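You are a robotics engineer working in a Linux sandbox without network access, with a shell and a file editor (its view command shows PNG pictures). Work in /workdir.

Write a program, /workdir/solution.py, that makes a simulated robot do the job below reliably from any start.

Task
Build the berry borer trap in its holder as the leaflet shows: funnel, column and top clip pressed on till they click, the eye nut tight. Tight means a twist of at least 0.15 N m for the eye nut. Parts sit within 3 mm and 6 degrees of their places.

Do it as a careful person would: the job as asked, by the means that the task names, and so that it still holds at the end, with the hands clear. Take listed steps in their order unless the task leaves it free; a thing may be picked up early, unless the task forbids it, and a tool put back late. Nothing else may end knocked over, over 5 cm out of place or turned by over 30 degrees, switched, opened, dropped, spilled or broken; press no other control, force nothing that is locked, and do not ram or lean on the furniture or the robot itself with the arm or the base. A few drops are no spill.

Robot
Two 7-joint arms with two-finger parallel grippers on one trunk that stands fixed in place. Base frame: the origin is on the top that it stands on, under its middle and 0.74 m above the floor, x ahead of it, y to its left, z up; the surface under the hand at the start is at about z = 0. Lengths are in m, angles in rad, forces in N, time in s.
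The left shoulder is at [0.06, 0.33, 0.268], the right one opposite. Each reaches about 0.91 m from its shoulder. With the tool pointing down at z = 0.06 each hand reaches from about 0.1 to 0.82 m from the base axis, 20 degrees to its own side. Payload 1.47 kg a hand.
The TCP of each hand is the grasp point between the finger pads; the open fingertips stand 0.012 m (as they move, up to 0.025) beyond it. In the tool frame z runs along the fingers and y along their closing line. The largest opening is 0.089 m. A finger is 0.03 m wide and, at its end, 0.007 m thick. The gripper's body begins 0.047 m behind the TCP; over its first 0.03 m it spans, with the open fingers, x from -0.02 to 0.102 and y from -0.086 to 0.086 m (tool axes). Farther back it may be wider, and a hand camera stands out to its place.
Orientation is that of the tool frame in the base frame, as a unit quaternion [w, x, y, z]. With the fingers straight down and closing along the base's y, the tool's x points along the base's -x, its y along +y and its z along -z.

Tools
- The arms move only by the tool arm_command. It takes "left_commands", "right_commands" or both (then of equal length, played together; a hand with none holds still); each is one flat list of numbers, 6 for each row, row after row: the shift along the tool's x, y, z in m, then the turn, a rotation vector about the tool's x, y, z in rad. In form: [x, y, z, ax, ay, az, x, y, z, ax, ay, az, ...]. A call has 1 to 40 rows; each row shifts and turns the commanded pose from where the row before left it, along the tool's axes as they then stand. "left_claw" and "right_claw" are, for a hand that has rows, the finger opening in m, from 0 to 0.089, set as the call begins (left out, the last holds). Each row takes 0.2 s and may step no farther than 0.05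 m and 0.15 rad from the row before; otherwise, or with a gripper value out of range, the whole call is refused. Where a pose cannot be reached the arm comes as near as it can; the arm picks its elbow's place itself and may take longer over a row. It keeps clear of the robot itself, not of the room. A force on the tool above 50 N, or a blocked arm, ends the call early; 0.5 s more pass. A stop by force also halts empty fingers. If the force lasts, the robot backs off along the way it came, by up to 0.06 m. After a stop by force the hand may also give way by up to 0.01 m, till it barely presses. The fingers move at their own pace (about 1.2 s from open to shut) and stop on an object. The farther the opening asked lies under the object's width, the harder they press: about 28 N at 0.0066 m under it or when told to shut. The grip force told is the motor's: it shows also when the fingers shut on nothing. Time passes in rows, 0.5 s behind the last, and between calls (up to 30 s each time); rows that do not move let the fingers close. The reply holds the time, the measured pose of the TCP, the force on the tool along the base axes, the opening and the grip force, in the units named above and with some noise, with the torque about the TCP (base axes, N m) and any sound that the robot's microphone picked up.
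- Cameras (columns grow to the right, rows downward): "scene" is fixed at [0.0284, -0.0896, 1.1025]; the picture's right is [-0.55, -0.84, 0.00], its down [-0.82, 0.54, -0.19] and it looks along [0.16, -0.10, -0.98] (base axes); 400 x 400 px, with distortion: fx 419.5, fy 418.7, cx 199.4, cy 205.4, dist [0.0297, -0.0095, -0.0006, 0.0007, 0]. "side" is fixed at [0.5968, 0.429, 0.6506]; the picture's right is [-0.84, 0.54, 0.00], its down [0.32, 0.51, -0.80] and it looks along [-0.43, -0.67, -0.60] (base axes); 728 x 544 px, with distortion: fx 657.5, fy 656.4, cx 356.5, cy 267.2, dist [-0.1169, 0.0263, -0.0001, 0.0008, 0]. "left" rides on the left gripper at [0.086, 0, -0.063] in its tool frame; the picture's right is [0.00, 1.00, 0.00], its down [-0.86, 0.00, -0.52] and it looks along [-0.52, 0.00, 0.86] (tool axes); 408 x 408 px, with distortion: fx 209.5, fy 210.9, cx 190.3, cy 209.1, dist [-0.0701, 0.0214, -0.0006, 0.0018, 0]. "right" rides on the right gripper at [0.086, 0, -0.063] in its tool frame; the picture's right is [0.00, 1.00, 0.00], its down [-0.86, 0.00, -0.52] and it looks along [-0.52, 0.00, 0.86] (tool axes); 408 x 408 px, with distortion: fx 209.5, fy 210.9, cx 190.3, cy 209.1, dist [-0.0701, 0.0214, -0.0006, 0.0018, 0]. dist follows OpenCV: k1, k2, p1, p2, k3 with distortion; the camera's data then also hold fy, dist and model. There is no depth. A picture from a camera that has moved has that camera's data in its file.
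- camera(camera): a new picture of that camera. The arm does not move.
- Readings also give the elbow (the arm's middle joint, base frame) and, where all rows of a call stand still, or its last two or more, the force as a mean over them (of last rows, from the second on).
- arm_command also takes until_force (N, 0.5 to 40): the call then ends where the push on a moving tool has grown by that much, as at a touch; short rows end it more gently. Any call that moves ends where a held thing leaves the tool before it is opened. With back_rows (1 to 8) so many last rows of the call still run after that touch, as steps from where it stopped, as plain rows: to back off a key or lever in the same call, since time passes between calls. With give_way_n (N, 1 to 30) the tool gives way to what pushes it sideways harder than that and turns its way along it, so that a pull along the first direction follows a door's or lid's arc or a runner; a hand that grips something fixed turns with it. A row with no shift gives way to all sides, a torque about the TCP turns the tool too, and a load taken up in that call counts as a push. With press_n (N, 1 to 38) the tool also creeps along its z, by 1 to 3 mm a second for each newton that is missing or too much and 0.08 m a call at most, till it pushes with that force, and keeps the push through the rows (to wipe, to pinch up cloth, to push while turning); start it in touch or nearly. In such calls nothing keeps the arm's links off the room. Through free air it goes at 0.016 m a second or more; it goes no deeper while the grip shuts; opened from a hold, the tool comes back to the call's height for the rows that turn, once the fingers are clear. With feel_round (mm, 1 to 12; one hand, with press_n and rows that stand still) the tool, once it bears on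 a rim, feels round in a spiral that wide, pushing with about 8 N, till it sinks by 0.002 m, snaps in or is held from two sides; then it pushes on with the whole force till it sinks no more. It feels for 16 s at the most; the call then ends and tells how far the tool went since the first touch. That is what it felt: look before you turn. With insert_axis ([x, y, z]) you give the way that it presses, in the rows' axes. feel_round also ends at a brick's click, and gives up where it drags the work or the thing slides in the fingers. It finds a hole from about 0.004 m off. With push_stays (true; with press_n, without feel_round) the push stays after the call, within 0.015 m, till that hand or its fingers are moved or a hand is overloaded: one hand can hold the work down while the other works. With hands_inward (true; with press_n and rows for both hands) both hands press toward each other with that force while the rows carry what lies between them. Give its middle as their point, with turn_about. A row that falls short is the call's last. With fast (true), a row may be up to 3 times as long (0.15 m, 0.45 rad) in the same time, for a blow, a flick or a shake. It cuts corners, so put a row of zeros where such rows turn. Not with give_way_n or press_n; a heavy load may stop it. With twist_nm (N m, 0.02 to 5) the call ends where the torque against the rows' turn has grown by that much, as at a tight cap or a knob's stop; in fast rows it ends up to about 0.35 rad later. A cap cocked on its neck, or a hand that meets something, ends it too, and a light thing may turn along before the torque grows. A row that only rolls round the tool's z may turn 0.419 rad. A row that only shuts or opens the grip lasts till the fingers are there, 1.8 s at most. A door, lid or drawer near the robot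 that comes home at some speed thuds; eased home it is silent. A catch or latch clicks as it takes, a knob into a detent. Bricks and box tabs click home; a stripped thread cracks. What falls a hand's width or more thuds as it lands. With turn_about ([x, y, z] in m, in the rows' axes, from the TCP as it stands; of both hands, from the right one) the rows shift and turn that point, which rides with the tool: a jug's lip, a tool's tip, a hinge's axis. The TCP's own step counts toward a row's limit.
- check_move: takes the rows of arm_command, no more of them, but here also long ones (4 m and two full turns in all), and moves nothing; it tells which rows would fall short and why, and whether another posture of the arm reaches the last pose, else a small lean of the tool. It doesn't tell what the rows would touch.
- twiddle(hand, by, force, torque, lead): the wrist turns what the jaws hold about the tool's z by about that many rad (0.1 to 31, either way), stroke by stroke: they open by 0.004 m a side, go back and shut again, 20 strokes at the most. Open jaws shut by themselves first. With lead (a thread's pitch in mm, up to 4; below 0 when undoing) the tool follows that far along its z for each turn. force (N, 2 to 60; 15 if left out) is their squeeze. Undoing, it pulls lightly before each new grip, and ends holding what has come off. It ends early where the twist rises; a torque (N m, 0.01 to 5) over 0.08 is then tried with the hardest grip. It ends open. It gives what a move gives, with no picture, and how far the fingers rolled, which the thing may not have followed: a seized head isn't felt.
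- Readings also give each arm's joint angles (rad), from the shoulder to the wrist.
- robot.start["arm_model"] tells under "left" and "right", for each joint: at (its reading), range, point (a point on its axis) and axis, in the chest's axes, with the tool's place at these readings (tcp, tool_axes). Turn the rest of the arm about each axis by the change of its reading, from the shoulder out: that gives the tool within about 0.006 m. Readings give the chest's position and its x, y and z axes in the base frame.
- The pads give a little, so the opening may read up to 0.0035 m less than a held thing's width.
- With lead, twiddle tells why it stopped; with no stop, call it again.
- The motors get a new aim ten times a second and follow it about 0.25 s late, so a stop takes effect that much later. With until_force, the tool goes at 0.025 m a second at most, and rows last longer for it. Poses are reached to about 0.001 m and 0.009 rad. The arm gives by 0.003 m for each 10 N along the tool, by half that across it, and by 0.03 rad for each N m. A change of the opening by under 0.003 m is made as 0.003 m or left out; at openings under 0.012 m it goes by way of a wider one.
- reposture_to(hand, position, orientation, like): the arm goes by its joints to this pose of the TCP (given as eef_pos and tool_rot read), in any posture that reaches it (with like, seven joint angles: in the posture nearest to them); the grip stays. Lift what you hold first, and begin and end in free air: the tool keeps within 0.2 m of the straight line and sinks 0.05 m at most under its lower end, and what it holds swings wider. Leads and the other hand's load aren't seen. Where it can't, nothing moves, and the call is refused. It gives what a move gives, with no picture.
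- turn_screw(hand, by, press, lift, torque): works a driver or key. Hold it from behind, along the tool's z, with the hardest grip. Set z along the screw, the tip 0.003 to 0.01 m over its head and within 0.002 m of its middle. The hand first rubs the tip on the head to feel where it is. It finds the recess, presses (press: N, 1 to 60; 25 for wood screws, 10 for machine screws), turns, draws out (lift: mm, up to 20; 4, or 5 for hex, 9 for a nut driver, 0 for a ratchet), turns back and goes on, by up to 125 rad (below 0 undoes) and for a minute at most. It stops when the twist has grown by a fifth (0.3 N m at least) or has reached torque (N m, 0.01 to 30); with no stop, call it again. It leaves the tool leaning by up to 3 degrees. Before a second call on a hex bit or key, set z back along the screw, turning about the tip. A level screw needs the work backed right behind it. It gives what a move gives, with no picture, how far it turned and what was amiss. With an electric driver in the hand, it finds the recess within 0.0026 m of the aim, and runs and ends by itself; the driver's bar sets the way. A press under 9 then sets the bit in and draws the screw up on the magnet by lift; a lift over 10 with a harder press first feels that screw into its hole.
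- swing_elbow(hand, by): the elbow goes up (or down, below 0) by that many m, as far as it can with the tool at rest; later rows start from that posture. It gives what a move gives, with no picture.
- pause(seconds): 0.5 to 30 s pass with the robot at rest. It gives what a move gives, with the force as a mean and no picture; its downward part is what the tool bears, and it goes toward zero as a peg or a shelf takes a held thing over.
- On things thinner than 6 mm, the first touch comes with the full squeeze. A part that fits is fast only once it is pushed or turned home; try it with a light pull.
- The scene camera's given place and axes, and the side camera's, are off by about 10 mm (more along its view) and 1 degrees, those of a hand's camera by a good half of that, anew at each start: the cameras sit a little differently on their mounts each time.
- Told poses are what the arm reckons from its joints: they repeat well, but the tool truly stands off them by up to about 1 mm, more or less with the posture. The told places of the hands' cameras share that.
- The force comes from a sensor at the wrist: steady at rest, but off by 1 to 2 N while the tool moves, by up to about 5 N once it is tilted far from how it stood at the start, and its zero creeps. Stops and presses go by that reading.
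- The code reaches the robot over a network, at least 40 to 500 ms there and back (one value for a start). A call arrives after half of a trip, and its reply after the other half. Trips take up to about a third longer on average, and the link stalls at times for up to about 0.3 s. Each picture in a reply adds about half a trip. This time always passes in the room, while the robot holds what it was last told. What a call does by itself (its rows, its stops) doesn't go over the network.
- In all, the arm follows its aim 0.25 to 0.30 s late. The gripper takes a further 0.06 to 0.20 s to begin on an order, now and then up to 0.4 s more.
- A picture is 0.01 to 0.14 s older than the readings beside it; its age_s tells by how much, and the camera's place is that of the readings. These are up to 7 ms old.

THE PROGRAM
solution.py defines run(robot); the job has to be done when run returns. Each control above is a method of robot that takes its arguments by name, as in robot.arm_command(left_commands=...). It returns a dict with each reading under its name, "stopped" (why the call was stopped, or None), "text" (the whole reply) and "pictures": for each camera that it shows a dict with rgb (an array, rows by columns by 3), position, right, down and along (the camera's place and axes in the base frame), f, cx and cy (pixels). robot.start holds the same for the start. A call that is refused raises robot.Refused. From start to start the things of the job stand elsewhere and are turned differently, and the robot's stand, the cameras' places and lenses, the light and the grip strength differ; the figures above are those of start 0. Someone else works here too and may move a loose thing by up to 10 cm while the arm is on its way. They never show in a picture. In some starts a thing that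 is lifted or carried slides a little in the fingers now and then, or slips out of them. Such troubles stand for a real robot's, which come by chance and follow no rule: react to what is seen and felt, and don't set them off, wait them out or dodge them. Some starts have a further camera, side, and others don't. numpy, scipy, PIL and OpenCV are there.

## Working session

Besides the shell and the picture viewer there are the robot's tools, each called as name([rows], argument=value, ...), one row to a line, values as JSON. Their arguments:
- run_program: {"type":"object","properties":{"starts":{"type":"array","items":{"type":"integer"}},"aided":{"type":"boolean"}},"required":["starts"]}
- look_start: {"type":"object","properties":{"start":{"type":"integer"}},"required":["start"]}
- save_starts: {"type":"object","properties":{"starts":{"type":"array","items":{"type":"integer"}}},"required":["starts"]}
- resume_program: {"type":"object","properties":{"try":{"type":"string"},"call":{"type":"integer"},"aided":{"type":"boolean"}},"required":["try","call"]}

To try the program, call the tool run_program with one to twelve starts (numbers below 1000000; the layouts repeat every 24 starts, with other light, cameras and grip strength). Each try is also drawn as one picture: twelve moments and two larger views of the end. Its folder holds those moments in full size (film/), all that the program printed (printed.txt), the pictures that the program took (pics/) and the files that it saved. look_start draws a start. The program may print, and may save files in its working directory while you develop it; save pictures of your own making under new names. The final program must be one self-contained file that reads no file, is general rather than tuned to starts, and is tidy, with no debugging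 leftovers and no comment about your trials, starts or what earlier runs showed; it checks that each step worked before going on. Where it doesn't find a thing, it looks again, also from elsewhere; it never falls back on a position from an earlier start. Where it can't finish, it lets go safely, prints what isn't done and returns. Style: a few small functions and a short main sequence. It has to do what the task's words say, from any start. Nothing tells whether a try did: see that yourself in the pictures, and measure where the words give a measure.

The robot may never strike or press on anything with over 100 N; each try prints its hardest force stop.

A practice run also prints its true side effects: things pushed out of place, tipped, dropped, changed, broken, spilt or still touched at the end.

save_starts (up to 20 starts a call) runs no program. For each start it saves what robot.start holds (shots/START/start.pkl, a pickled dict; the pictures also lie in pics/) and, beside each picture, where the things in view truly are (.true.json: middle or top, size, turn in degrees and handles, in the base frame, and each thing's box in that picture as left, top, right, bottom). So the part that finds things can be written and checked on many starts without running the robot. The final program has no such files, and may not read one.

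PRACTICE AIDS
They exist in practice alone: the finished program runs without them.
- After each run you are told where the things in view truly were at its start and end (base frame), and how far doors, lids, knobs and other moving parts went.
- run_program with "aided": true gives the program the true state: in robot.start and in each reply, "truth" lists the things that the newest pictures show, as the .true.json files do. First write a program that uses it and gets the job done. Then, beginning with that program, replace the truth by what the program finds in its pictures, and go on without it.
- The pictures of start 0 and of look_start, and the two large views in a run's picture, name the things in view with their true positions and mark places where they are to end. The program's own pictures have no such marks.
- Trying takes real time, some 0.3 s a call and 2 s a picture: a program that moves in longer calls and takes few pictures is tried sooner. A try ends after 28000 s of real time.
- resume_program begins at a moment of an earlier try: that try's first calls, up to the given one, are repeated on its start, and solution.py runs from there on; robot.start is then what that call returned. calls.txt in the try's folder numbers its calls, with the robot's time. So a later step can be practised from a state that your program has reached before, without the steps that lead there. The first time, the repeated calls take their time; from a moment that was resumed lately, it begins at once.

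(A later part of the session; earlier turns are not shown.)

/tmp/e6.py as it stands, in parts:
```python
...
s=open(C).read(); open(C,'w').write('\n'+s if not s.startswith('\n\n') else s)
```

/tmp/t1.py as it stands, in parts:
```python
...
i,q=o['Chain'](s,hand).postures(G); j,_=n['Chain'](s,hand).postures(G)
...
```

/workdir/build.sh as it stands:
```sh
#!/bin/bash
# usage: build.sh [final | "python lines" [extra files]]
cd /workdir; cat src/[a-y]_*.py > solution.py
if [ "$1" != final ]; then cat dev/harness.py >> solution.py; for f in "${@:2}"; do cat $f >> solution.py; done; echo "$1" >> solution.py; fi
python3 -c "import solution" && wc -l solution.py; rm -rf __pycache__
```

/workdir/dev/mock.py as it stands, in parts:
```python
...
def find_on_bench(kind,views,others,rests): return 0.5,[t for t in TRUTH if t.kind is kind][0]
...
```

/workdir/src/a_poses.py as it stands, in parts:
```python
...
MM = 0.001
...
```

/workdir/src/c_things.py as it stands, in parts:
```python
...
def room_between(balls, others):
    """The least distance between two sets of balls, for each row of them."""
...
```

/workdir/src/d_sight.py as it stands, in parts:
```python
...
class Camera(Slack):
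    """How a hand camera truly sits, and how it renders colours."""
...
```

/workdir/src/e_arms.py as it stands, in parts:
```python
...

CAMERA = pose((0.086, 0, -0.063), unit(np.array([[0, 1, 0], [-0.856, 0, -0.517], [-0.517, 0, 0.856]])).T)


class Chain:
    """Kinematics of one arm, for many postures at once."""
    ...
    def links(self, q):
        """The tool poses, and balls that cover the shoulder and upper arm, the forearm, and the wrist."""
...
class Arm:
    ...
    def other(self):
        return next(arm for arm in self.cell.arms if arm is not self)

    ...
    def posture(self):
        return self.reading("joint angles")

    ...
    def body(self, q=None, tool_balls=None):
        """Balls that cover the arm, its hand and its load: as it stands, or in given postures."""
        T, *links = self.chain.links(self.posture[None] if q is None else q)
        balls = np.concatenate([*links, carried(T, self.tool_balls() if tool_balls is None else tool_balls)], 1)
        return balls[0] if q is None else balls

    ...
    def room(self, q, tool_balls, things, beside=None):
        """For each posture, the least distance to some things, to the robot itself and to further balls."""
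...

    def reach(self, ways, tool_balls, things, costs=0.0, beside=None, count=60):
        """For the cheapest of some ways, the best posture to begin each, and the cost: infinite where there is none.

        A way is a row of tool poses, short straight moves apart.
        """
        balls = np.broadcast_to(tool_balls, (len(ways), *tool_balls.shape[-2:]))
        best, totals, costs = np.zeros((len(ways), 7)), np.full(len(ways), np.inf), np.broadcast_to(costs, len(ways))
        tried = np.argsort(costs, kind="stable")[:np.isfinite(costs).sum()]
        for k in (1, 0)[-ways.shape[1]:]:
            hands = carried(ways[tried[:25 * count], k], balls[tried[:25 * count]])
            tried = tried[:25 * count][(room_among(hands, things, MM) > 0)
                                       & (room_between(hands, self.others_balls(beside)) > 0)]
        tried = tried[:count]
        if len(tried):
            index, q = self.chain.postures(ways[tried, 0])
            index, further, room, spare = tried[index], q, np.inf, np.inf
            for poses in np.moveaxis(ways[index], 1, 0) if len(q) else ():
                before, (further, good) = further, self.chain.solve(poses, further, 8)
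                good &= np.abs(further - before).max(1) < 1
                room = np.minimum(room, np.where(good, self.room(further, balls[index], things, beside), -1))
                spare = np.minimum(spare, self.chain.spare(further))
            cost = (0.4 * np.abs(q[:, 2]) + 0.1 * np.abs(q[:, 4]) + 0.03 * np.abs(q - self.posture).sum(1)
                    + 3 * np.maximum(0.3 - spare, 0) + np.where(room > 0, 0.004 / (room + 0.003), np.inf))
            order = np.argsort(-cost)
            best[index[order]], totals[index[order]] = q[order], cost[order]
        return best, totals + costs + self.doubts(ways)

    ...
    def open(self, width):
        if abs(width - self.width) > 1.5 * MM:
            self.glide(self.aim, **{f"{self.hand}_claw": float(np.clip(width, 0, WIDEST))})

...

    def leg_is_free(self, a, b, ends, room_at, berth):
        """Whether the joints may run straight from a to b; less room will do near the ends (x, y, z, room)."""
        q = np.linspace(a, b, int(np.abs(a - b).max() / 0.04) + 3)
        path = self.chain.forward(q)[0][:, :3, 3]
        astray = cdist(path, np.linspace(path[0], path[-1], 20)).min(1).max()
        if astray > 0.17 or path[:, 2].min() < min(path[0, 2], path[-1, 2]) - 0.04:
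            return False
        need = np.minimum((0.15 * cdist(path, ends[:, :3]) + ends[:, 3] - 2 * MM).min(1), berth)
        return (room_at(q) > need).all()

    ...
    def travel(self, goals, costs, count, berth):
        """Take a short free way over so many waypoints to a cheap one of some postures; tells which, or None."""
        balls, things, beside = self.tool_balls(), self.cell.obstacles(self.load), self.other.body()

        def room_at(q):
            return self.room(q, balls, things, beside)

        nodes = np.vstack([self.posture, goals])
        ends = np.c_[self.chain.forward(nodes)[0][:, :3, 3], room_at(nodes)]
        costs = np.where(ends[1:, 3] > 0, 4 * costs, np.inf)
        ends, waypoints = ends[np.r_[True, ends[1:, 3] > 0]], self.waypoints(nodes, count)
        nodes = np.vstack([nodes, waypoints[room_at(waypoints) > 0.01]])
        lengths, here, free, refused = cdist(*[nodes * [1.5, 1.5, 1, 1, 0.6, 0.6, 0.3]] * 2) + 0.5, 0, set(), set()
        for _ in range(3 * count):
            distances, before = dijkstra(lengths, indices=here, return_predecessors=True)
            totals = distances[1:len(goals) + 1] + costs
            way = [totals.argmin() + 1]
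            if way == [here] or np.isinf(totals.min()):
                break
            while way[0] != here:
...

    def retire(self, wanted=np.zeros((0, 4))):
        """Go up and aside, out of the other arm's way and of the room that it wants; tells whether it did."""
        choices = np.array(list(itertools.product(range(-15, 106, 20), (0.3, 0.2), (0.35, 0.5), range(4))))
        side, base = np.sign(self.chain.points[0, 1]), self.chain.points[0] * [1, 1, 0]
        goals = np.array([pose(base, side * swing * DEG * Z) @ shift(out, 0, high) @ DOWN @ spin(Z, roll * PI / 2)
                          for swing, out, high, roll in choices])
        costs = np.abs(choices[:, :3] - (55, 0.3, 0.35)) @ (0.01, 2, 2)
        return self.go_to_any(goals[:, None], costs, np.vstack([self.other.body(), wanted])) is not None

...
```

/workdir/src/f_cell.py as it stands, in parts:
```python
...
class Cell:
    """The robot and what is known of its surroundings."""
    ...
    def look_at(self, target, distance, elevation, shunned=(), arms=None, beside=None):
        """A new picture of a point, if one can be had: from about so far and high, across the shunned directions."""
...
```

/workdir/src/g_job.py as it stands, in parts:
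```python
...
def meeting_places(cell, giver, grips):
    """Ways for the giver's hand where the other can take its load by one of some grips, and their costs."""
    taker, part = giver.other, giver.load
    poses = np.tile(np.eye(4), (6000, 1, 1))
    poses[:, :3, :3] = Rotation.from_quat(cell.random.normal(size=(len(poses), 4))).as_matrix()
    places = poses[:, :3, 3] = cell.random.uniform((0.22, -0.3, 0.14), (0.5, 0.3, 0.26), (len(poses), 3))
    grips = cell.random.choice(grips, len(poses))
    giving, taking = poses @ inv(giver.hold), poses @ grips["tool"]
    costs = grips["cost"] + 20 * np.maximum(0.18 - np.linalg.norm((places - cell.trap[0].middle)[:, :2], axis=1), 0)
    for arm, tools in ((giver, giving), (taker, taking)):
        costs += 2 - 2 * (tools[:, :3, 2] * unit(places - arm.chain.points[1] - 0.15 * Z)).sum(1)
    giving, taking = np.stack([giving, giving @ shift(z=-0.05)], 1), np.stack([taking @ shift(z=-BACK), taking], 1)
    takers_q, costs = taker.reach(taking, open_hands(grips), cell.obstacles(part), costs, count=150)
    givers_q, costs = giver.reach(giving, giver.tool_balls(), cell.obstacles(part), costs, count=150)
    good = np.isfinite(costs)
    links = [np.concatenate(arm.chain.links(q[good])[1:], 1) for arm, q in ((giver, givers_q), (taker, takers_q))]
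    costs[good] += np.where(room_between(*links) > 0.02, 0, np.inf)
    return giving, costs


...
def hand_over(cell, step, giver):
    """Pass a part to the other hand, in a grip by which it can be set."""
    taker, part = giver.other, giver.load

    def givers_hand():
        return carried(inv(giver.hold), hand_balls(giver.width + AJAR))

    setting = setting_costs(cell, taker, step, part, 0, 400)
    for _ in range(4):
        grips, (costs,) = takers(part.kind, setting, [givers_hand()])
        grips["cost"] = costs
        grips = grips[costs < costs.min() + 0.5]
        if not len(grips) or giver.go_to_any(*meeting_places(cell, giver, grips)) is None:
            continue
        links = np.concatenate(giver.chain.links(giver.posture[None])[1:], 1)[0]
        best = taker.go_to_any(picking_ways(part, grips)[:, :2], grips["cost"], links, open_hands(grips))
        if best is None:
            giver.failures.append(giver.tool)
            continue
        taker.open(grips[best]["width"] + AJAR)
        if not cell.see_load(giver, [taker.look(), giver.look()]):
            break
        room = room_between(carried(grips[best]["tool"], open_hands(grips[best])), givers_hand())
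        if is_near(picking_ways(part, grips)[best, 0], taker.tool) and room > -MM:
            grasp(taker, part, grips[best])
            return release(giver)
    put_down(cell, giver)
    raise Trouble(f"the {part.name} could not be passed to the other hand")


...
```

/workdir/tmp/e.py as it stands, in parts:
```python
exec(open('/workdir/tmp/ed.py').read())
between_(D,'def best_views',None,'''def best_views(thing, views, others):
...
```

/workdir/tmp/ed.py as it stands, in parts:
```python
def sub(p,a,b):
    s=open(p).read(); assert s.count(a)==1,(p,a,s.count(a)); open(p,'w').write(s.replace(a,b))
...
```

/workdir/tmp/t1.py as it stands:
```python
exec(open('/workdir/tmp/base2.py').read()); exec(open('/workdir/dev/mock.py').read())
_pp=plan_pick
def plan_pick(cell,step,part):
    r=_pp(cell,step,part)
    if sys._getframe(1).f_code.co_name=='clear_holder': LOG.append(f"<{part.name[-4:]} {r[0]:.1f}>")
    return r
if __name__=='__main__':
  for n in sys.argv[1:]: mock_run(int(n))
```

```bash
cd /workdir && cp -r src old/src_043 && cat tmp/ed.py && python3 - <<'E'
exec(open('tmp/ed.py').read())
P='/workdir/src/e_arms.py'; Q='/workdir/src/g_job.py'
sub(P,'''[-0.517, 0, 0.856]])).T)
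''','''[-0.517, 0, 0.856]])).T)
NO_BALLS = np.zeros((0, 4))
SHY = 0.025  # m more that the links keep from the other arm on the way, lest the robot take a detour of its own
''')
sub(P,'''    def reach(self, ways,''','''    def elbow_room(self, q):
        """For each posture, the least distance between the links of either arm and the other arm."""
        return np.minimum(room_between(self.body(q, NO_BALLS), self.other.body()),
                          room_between(self.body(q), self.other.body(tool_balls=NO_BALLS)))

    def reach(self, ways,''')
sub(P,'''near the ends (x, y, z, room).''','''near the ends (x, y, z, rooms).''')
sub(P,'''(0.15 * cdist(path, ends[:, :3]) + ends[:, 3] - 2 * MM)''','''(0.15 * cdist(path, ends[:, :3])[..., None] + ends[:, 3:] - 2 * MM)''')
sub(P,'''def leg_is_free(self, a, b, ends, room_at, berth)''','''def leg_is_free(self, a, b, ends, rooms_at, berth)''')
sub(P,'''(room_at(q) > need)''','''(rooms_at(q) > need)''')
sub(P,'''        def room_at(q):
            return self.room(q, balls, things, beside)
''','''        def rooms_at(q):
            return np.c_[self.room(q, balls, things, beside), self.elbow_room(q) - SHY]
''')
sub(P,'''room_at(nodes)]''','''rooms_at(nodes)]''')
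sub(P,'''waypoints[room_at(waypoints) > 0.01]''','''waypoints[rooms_at(waypoints)[:, 0] > 0.01]''')
sub(P,'''ends, room_at, berth):''','''ends, rooms_at, berth):''')
sub(P,'''wanted=np.zeros((0, 4))''','''wanted=NO_BALLS''')
sub(Q,'''links = [np.concatenate(arm.chain.links(q[good])[1:], 1) for arm, q in ((giver, givers_q), (taker, takers_q))]''','''links = giver.body(givers_q[good], NO_BALLS), taker.body(takers_q[good], NO_BALLS)''')
sub(Q,'''links = np.concatenate(giver.chain.links(giver.posture[None])[1:], 1)[0]''','''links = giver.body(tool_balls=NO_BALLS)''')
E
diff -r src old/src_043; awk 'length>120' src/*.py; cat tmp/mockall.sh; ls dev; head -30 tmp/hobench.py
```

```text
def sub(p,a,b):
    s=open(p).read(); assert s.count(a)==1,(p,a,s.count(a)); open(p,'w').write(s.replace(a,b))
def between_(p,a,b,new):
    s=open(p).read(); assert s.count(a)==1,(p,a,s.count(a)); i=s.index(a); j=s.index(b,i+1) if b else len(s); open(p,'w').write(s[:i]+new+s[j:])
A,B,C,D,E,F,G=['/workdir/src/'+f for f in 'a_poses.py b_shapes.py c_things.py d_sight.py e_arms.py f_cell.py g_job.py'.split()]
diff -r src/e_arms.py old/src_043/e_arms.py
6,7d5
< NO_BALLS = np.zeros((0, 4))
< SHY = 0.025  # m more that the links keep from the other arm on the way, lest the robot take a detour of its own
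130,134d127
<     def elbow_room(self, q):
<         """For each posture, the least distance between the links of either arm and the other arm."""
<         return np.minimum(room_between(self.body(q, NO_BALLS), self.other.body()),
<                           room_between(self.body(q), self.other.body(tool_balls=NO_BALLS)))
< 
226,227c219,220
<     def leg_is_free(self, a, b, ends, rooms_at, berth):
<         """Whether the joints may run straight from a to b; less room will do near the ends (x, y, z, rooms)."""
---
>     def leg_is_free(self, a, b, ends, room_at, berth):
>         """Whether the joints may run straight from a to b; less room will do near the ends (x, y, z, room)."""
233,234c226,227
<         need = np.minimum((0.15 * cdist(path, ends[:, :3])[..., None] + ends[:, 3:] - 2 * MM).min(1), berth)
<         return (rooms_at(q) > need).all()
---
>         need = np.minimum((0.15 * cdist(path, ends[:, :3]) + ends[:, 3] - 2 * MM).min(1), berth)
>         return (room_at(q) > need).all()
274,275c267,268
<         def rooms_at(q):
<             return np.c_[self.room(q, balls, things, beside), self.elbow_room(q) - SHY]
---
>         def room_at(q):
>             return self.room(q, balls, things, beside)
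278c271
<         ends = np.c_[self.chain.forward(nodes)[0][:, :3, 3], rooms_at(nodes)]
---
>         ends = np.c_[self.chain.forward(nodes)[0][:, :3, 3], room_at(nodes)]
281c274
<         nodes = np.vstack([nodes, waypoints[rooms_at(waypoints)[:, 0] > 0.01]])
---
>         nodes = np.vstack([nodes, waypoints[room_at(waypoints) > 0.01]])
292c285
<             if leg and self.leg_is_free(*nodes[list(leg)], ends, rooms_at, berth):
---
>             if leg and self.leg_is_free(*nodes[list(leg)], ends, room_at, berth):
334c327
<     def retire(self, wanted=NO_BALLS):
---
>     def retire(self, wanted=np.zeros((0, 4))):
diff -r src/g_job.py old/src_043/g_job.py
168c168
<     links = giver.body(givers_q[good], NO_BALLS), taker.body(takers_q[good], NO_BALLS)
---
>     links = [np.concatenate(arm.chain.links(q[good])[1:], 1) for arm, q in ((giver, givers_q), (taker, takers_q))]
253c253
<         links = giver.body(tool_balls=NO_BALLS)
---
>         links = np.concatenate(giver.chain.links(giver.posture[None])[1:], 1)[0]
cd /workdir; export OMP_NUM_THREADS=1 OPENBLAS_NUM_THREADS=1; rm -f /tmp/fails/*
python3 tmp/t1.py ${1:-0 1 2 3 52 5 6 7 8 9 10 11} > /tmp/m1.txt 2>&1 &
python3 tmp/t1.py ${2:-12 13 14 15 16 17 18 19 20 21 22 23} > /tmp/m2.txt 2>&1; wait
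cat /tmp/m1.txt /tmp/m2.txt | uniq -c | sed 's/^ *1 //' | cut -c1-420
collect1.py
ex1.py
ex2.py
ex3.py
ex4.py
exlib.py
harness.py
holders.pkl
kin1.py
lib0.py
mock.py
models.py
nut1.py
nut2.py
p0_geom.py
p1_shape.py
st1.py
st12.py
st2.py
st3.py
st4.py
st5.py
truth.py
vane1.py
view0.py
# mock mount of dropped parts with slips
exec(open('/workdir/tmp/dropbench.py').read().split("if __name__")[0])
exec(open('/workdir/dev/mock.py').read().split("class View")[0])
class View:
    def __init__(s,T,mount,balls): s.pose=T; s.eye=T[:3,3]
Cell.see_again=lambda *a:True
def is_seated(*a): return True
def see_load(cell,arm,views):
    if SL['n']>0 and SL['rng'].random()<0.7:
        SL['n']-=1; r=SL['rng']; c=shift(z=tip_depth(arm.reading('width'))-0.005)
        arm.hold=c@shift(r.normal()*0.003,0,abs(r.normal())*0.002)@spin(Y,r.normal()*0.3)@inv(c)@arm.hold; arm.load.pose=arm.tool@arm.hold; LOG.append('slip')
    return True
Cell.see_load=see_load
def seek(cell,t,places=()):
    t.pose=pose(t.middle*[1,1,0])@spin(Z,SL['rng'].uniform(0,7))@t.kind.rests[SL['rng'].integers(len(t.kind.rests))]; cell.things.append(t)
Cell.seek=seek
_grasp,_pd=grasp,put_down
def grasp(arm,part,grip):
    arm.cell.robot.next_width=grip['width']; _grasp(arm,part,grip); arm.cell.robot.next_width=0; LOG.append(arm.hand[0].upper())
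def put_down(cell,arm):
    p=arm.load; _pd(cell,arm); LOG.append('down')
    if min(abs(lean_of(p.pose)-lean_of(r)) for r in p.kind.rests)>0.05: cell.things.remove(p); seek(cell,p)
_print=print
def print(*a,**k): LOG.append('['+str(a[0]).replace('the ','')+']')
def setup(seed):
    global LOG,SL
    cell,step,part,near=scene(seed); m=Mock(0); m.start=cell.state; LOG=[]; SL=dict(n=seed%3,rng=np.random.default_rng(seed))
    for a in cell.arms: h=a.hand; m.ch[h]=a.chain; m.q[h]=a.posture; m.w[h]=float(a.reading('width')); m.cmd[h]=m.T(h)
    cell.robot=m; cell.state.update(m.reply())
    for a in cell.arms: a.aim=a.tool
```

```bash
cd /workdir && time bash tmp/mockall.sh | cut -c1-200
```

```text
Traceback (most recent call last):
  File "/workdir/tmp/t1.py", line 8, in <module>
    for n in sys.argv[1:]: mock_run(int(n))
                           ~~~~~~~~^^^^^^^^
  File "<string>", line 76, in mock_run
  File "/workdir/src/g_job.py", line 476, in run
    found = cell.survey([FUNNEL, ROOF, JAR, COLUMN, CLIP, STRAINER, VIAL, NUT])
  File "/workdir/src/f_cell.py", line 161, in survey
    leaflet = self.find_leaflet(views)
  File "/workdir/src/f_cell.py", line 117, in find_leaflet
    views += self.panorama(first_roll)
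             ~~~~~~~~~~~~~^^^^^^^^^^^^
  File "/workdir/src/f_cell.py", line 111, in panorama
    arm.camera.balance(views)
    ~~~~~~~~~~~~~~~~~~^^^^^^^
  File "/workdir/src/d_sight.py", line 50, in balance
    for view in self.own(views):
                ~~~~~~~~^^^^^^^
  File "/workdir/src/d_sight.py", line 45, in own
    return [view for view in views if view.camera is self]
                                      ^^^^^^^^^^^
AttributeError: 'View' object has no attribute 'camera'
Traceback (most recent call last):
  File "/workdir/tmp/t1.py", line 8, in <module>
    for n in sys.argv[1:]: mock_run(int(n))
                           ~~~~~~~~^^^^^^^^
  File "<string>", line 76, in mock_run
  File "/workdir/src/g_job.py", line 476, in run
    found = cell.survey([FUNNEL, ROOF, JAR, COLUMN, CLIP, STRAINER, VIAL, NUT])
  File "/workdir/src/f_cell.py", line 161, in survey
    leaflet = self.find_leaflet(views)
  File "/workdir/src/f_cell.py", line 117, in find_leaflet
    views += self.panorama(first_roll)
             ~~~~~~~~~~~~~^^^^^^^^^^^^
  File "/workdir/src/f_cell.py", line 111, in panorama
    arm.camera.balance(views)
    ~~~~~~~~~~~~~~~~~~^^^^^^^
  File "/workdir/src/d_sight.py", line 50, in balance
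    for view in self.own(views):
                ~~~~~~~~^^^^^^^
  File "/workdir/src/d_sight.py", line 45, in own
    return [view for view in views if view.camera is self]
                                      ^^^^^^^^^^^
AttributeError: 'View' object has no attribute 'camera'
real	0m0.761s
user	0m1.254s
sys	0m0.105s
```

```bash
cd /workdir && cat tmp/t1.py; sed -n '/^class View/,$p' dev/mock.py
```

```text
exec(open('/workdir/tmp/base2.py').read()); exec(open('/workdir/dev/mock.py').read())
_pp=plan_pick
def plan_pick(cell,step,part):
    r=_pp(cell,step,part)
    if sys._getframe(1).f_code.co_name=='clear_holder': LOG.append(f"<{part.name[-4:]} {r[0]:.1f}>")
    return r
if __name__=='__main__':
  for n in sys.argv[1:]: mock_run(int(n))
class View:
    def __init__(s,T,mount,balls): s.pose=T; s.eye=T[:3,3]
def fit(*a,**k): pass
_travel=Arm.go_to_any
def snapshot(cell):
    every=list({id(t):t for t in cell.things+cell.room+cell.trap}.values()); ix=lambda ts:[every.index(t) for t in ts]
    return dict(every=[(t.name,t.pose.copy()) for t in every],things=ix(cell.things),room=ix(cell.room),trap=ix(cell.trap),slots=cell.slots,state={k:v for k,v in cell.state.items() if k!='pictures'},
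                arms=[dict(load=every.index(a.load) if a.load else None,hold=a.hold,aim=a.aim) for a in cell.arms])
def _t(s,ways,costs=0.0,beside=None,tool_balls=None):
    t=time.time(); sn=snapshot(s.cell); r=_travel(s,ways,costs,beside,tool_balls); who=sys._getframe(1).f_code.co_name
    if (r is None and who!='present') or time.time()-t>6:
        LOG.append(f"[{'slow' if r is not None else 'FAIL'} {who} {time.time()-t:.0f}]")
        pickle.dump(dict(sn,hand=s.hand,args=(ways,costs,beside,tool_balls),n=s.cell.robot.n,who=who),open(f'/tmp/fails/{s.cell.robot.n:02d}_{len(LOG):02d}.pkl','wb'))
    return r
Arm.go_to_any=_t
def load_fail(f):
    s=pickle.load(open(f,'rb')); K={v.name:v for v in KINDS}; m=Mock(s['n']); m.start=s['state']
    for h in m.ch: m.q[h]=np.array(s['state'][h+'_joint angles']); m.w[h]=s['state'][h+'_width']; m.cmd[h]=m.T(h)
    cell=Cell(m); every=[Thing(K[n],T.copy()) for n,T in s['every']]; cell.things,cell.room,cell.trap=([every[i] for i in s[k]] for k in('things','room','trap'))
    for a,x in zip(cell.arms,s['arms']): a.load,a.hold,a.aim=None if x['load'] is None else every[x['load']],x['hold'],x['aim']
    return s,cell,cell.arms[s['hand']=='right']
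def search(t,*a,**k): return agreement(t)[0] if t.kind is ROW else 0.5
def agreement(t,*a,**k): return [0.5-np.linalg.norm(t.middle-[x for x in TRUTH if x.kind is t.kind][0].middle)]
def best_views(t,v,o): return v*2
def find_on_bench(kind,views,others,rests): return 0.5,[t for t in TRUTH if t.kind is kind][0]
_grasp=grasp
def grasp(arm,part,grip):
    goal=part.pose@grip['tool']; arm.cell.robot.next_width=grip['width']; _grasp(arm,part,grip); arm.cell.robot.next_width=0
    LOG.append(f"{part.name[-4:]}:{arm.hand[0]}{lean_of(goal,-Z)/DEG:.0f}/{lean_of(inv(part.pose)@goal,-Z)/DEG:.0f}"+(f"c{grip['cost']:.1f}" if grip['cost']>0 else ''))
def holder_of(th):
    # a free place in the middle, as the truth does not list the holder
    best=[]
    for x in np.arange(0.22,0.52,0.01):
        for y in np.arange(-0.25,0.02,0.01):
            best.append((min(room_among(np.array([[x,y,0.02,0.0]]),th,0.2),0.1)-0.1*np.hypot(x-0.3,y+0.13),x,y))
    _,x,y=max(best); return Thing(HOLDER,shift(x,y)@pose(turn=[t for t in th if t.kind is LEAFLET][0].pose[:3,:3]))
def mock_run(n,alter=None):
    global TRUTH,LOG
    TRUTH=shot_truth(n); LOG=[]; TRUTH.append(Thing(HOLDER,pickle.load(open('/workdir/dev/holders.pkl','rb'))[n%24][0])); TRUTH.append(Thing(ROW,[t for t in TRUTH if t.kind is RACK][0].pose@shift(y=0.018)))
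    if alter: alter(TRUTH)
    m=Mock(n); t=time.time(); run(m); print(n,'calls',m.calls,'reps',m.reps,'pics',m.pics,'sim',round(m.clock),'cpu',round(time.time()-t),' '.join(LOG),flush=True)
```

```bash
cd /workdir && cat >> dev/mock.py <<'E'
def usual_sightings(kind,views,others): yield find_on_bench(kind,views,others,None)
Camera.balance=Cell.adjust=lambda *a:None
def _cal(s,arm,holder,views):
    for _ in range(2): views+=s.look_at(holder.middle,0.2,1.0,[views[-1].eye-holder.middle],[arm])
Cell.calibrate=_cal
E
mkdir -p /tmp/fails; time bash tmp/mockall.sh | sed -E 's/ [a-z ]{3,4}:[lr][0-9]+\/[0-9]+(c[0-9.]+)?//g; s/ <[^>]*>//g' | cut -c1-200
```

```text
0 calls 299 reps 125 pics 105 sim 687 cpu 45 [FAIL look_at 6] [FAIL bring_a_hand 0]
1 calls 311 reps 115 pics 108 sim 715 cpu 43
2 calls 314 reps 133 pics 105 sim 724 cpu 32 [FAIL retire 1] [FAIL bring_a_hand 0]
the column was moved into the open
Traceback (most recent call last):
  File "/workdir/tmp/t1.py", line 8, in
    for n in sys.argv[1:]: mock_run(int(n))
                           ~~~~~~~~^^^^^^^^
  File "<string>", line 76, in mock_run
  File "/workdir/src/g_job.py", line 480, in run
    mount(cell, step, part)
    ~~~~~^^^^^^^^^^^^^^^^^^
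  File "/workdir/src/g_job.py", line 459, in mount
    persist(cell, part, lambda: set_part(cell, step, part), step.seats(cell.trap)[:1])
    ~~~~~~~^^^^^^^^^^^^^^^^^^^^^^^^^^^^^^^^^^^^^^^^^^^^^^^^^^^^^^^^^^^^^^^^^^^^^^^^^^^
  File "/workdir/src/g_job.py", line 446, in persist
    cell.seek(part, [*seats] + (slots if part.kind is VANE else []))
    ~~~~~~~~~^^^^^^^^^^^^^^^^^^^^^^^^^^^^^^^^^^^^^^^^^^^^^^^^^^^^^^^
  File "/workdir/src/f_cell.py", line 77, in seek
    views += self.look_round(station, 0.32, 1.1)
             ~~~~~~~~~~~~~~~^^^^^^^^^^^^^^^^^^^^
  File "/workdir/src/f_cell.py", line 67, in look_round
    return [view.without(self.things) for view in views]
            ^^^^^^^^^^^^
AttributeError: 'View' object has no attribute 'without'
12 calls 293 reps 124 pics 102 sim 696 cpu 42 [FAIL look_at 2] [FAIL look_at 2] [FAIL bring_a_hand 0]
13 calls 276 reps 108 pics 104 sim 644 cpu 27
the vane was moved into the open
Traceback (most recent call last):
  File "/workdir/tmp/t1.py", line 8, in
    for n in sys.argv[1:]: mock_run(int(n))
                           ~~~~~~~~^^^^^^^^
  File "<string>", line 76, in mock_run
  File "/workdir/src/g_job.py", line 480, in run
    mount(cell, step, part)
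    ~~~~~^^^^^^^^^^^^^^^^^^
  File "/workdir/src/g_job.py", line 459, in mount
    persist(cell, part, lambda: set_part(cell, step, part), step.seats(cell.trap)[:1])
    ~~~~~~~^^^^^^^^^^^^^^^^^^^^^^^^^^^^^^^^^^^^^^^^^^^^^^^^^^^^^^^^^^^^^^^^^^^^^^^^^^^
  File "/workdir/src/g_job.py", line 446, in persist
    cell.seek(part, [*seats] + (slots if part.kind is VANE else []))
    ~~~~~~~~~^^^^^^^^^^^^^^^^^^^^^^^^^^^^^^^^^^^^^^^^^^^^^^^^^^^^^^^
  File "/workdir/src/f_cell.py", line 77, in seek
    views += self.look_round(station, 0.32, 1.1)
             ~~~~~~~~~~~~~~~^^^^^^^^^^^^^^^^^^^^
  File "/workdir/src/f_cell.py", line 67, in look_round
    return [view.without(self.things) for view in views]
            ^^^^^^^^^^^^
AttributeError: 'View' object has no attribute 'without'
real	2m19.914s
user	3m35.151s
sys	0m7.846s
```

```bash
cd /workdir && cat >> dev/mock.py <<'E'
def _seek(cell,t,places=()): cell.things.append(t); return t
Cell.seek=_seek
E
head -5 tmp/base2.py; (bash tmp/mockall.sh > /tmp/new.txt; echo done) ; cat /tmp/new.txt | sed -E 's/ [a-z ]{3,4}:[lr][0-9]+\/[0-9]+(c[0-9.]+)?//g; s/ <[^>]*>//g; s/FAIL //g' | cut -c1-200
```

```text
import sys,glob,json,os,pickle,time
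for f in sorted(glob.glob('/workdir/src/[a-y]_*.py')): exec(compile(open(f).read(),f,'exec'))
np.set_printoptions(precision=4,suppress=True,linewidth=170)
KINDS=[v for v in list(globals().values()) if isinstance(v,Kind)]
def runlog(n,name='log.pkl'): return pickle.load(open(glob.glob(f'/workdir/runs/{n}*/{name}')[0],'rb'))
done
0 calls 299 reps 125 pics 105 sim 687 cpu 42 [look_at 5] [bring_a_hand 0]
1 calls 311 reps 115 pics 108 sim 715 cpu 40
2 calls 314 reps 133 pics 105 sim 724 cpu 30 [retire 1] [bring_a_hand 0]
the column was moved into the open
3 calls 301 reps 122 pics 105 sim 716 cpu 33
52 calls 318 reps 148 pics 104 sim 728 cpu 35 [retire 4]
5 calls 294 reps 124 pics 104 sim 686 cpu 27
6 calls 295 reps 120 pics 106 sim 683 cpu 33
7 calls 277 reps 107 pics 104 sim 646 cpu 22
8 calls 298 reps 129 pics 104 sim 676 cpu 33 [retire 0] [retire 0] [retire 0] [retire 0] [pick 2]
9 calls 287 reps 114 pics 104 sim 653 cpu 25 [bring_a_hand 0]
10 calls 313 reps 136 pics 106 sim 716 cpu 32 [bring_a_hand 0]
11 calls 291 reps 123 pics 104 sim 664 cpu 25
12 calls 293 reps 124 pics 102 sim 696 cpu 40 [look_at 2] [look_at 2] [bring_a_hand 0]
13 calls 276 reps 108 pics 104 sim 644 cpu 24
the vane was moved into the open
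14 calls 320 reps 133 pics 107 sim 734 cpu 35 [bring_a_hand 0] [bring_a_hand 0]
15 calls 295 reps 123 pics 104 sim 693 cpu 29 [retire 2]
16 calls 301 reps 128 pics 106 sim 696 cpu 32
17 calls 299 reps 122 pics 106 sim 693 cpu 29
18 calls 298 reps 119 pics 105 sim 691 cpu 29 [retire 2]
19 calls 294 reps 124 pics 104 sim 699 cpu 32 [bring_a_hand 0]
20 calls 312 reps 132 pics 105 sim 715 cpu 35 [retire 1] [retire 1] [retire 1] [retire 1] [retire 1] [bring_a_hand 0]  nut
21 calls 286 reps 119 pics 104 sim 672 cpu 40
22 calls 303 reps 132 pics 104 sim 704 cpu 29 [retire 2]
23 calls 280 reps 109 pics 104 sim 644 cpu 27
```

```bash
cd /workdir && sed -i "s#glob.glob('/workdir/src/\[a-y\]_\*.py')#glob.glob(os.environ.get('SRC','/workdir/src')+'/[a-y]_*.py')#" tmp/base2.py && SRC=/workdir/old/src_043 bash tmp/mockall.sh > /tmp/old.txt; cat /tmp/old.txt | sed -E 's/ [a-z ]{3,4}:[lr][0-9]+\/[0-9]+(c[0-9.]+)?//g; s/ <[^>]*>//g; s/FAIL //g; s/calls.*cpu//' | cut -c1-200
```

```text
0  39 [look_at 4] [bring_a_hand 0]
1  41
2  30 [retire 1] [bring_a_hand 0]
the column was moved into the open
3  32
52  33 [hand_over 2] [hand_over 1] [hand_over 1]
5  24
6  32
7  22
8  32 [retire 0] [retire 0] [retire 0] [retire 0] [pick 2]
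9  26 [bring_a_hand 0]
10  32 [bring_a_hand 0]
11  23
12  30 [look_at 2] [look_at 1] [bring_a_hand 0]
13  24
the vane was moved into the open
14  32 [bring_a_hand 0] [bring_a_hand 0]
15  25
16  33
17  29
18  28 [retire 2]
19  31
the catch jar could not be passed to the other hand
20  36 [retire 1] [retire 1] [retire 1] [retire 1] [retire 1] [retire 1] [retire 1] [bring_
21  31
22  28
23  30 [retire 2]
```

```bash
cd /workdir && ./build.sh final && cp solution.py old/solution_053.py && md5sum solution.py && grep -nE "open\(['\"]|pickle|DEV|truth|/workdir" solution.py
```

```text
1799 solution.py
12182a804f8a0b20a79a666cc0432780  solution.py
```

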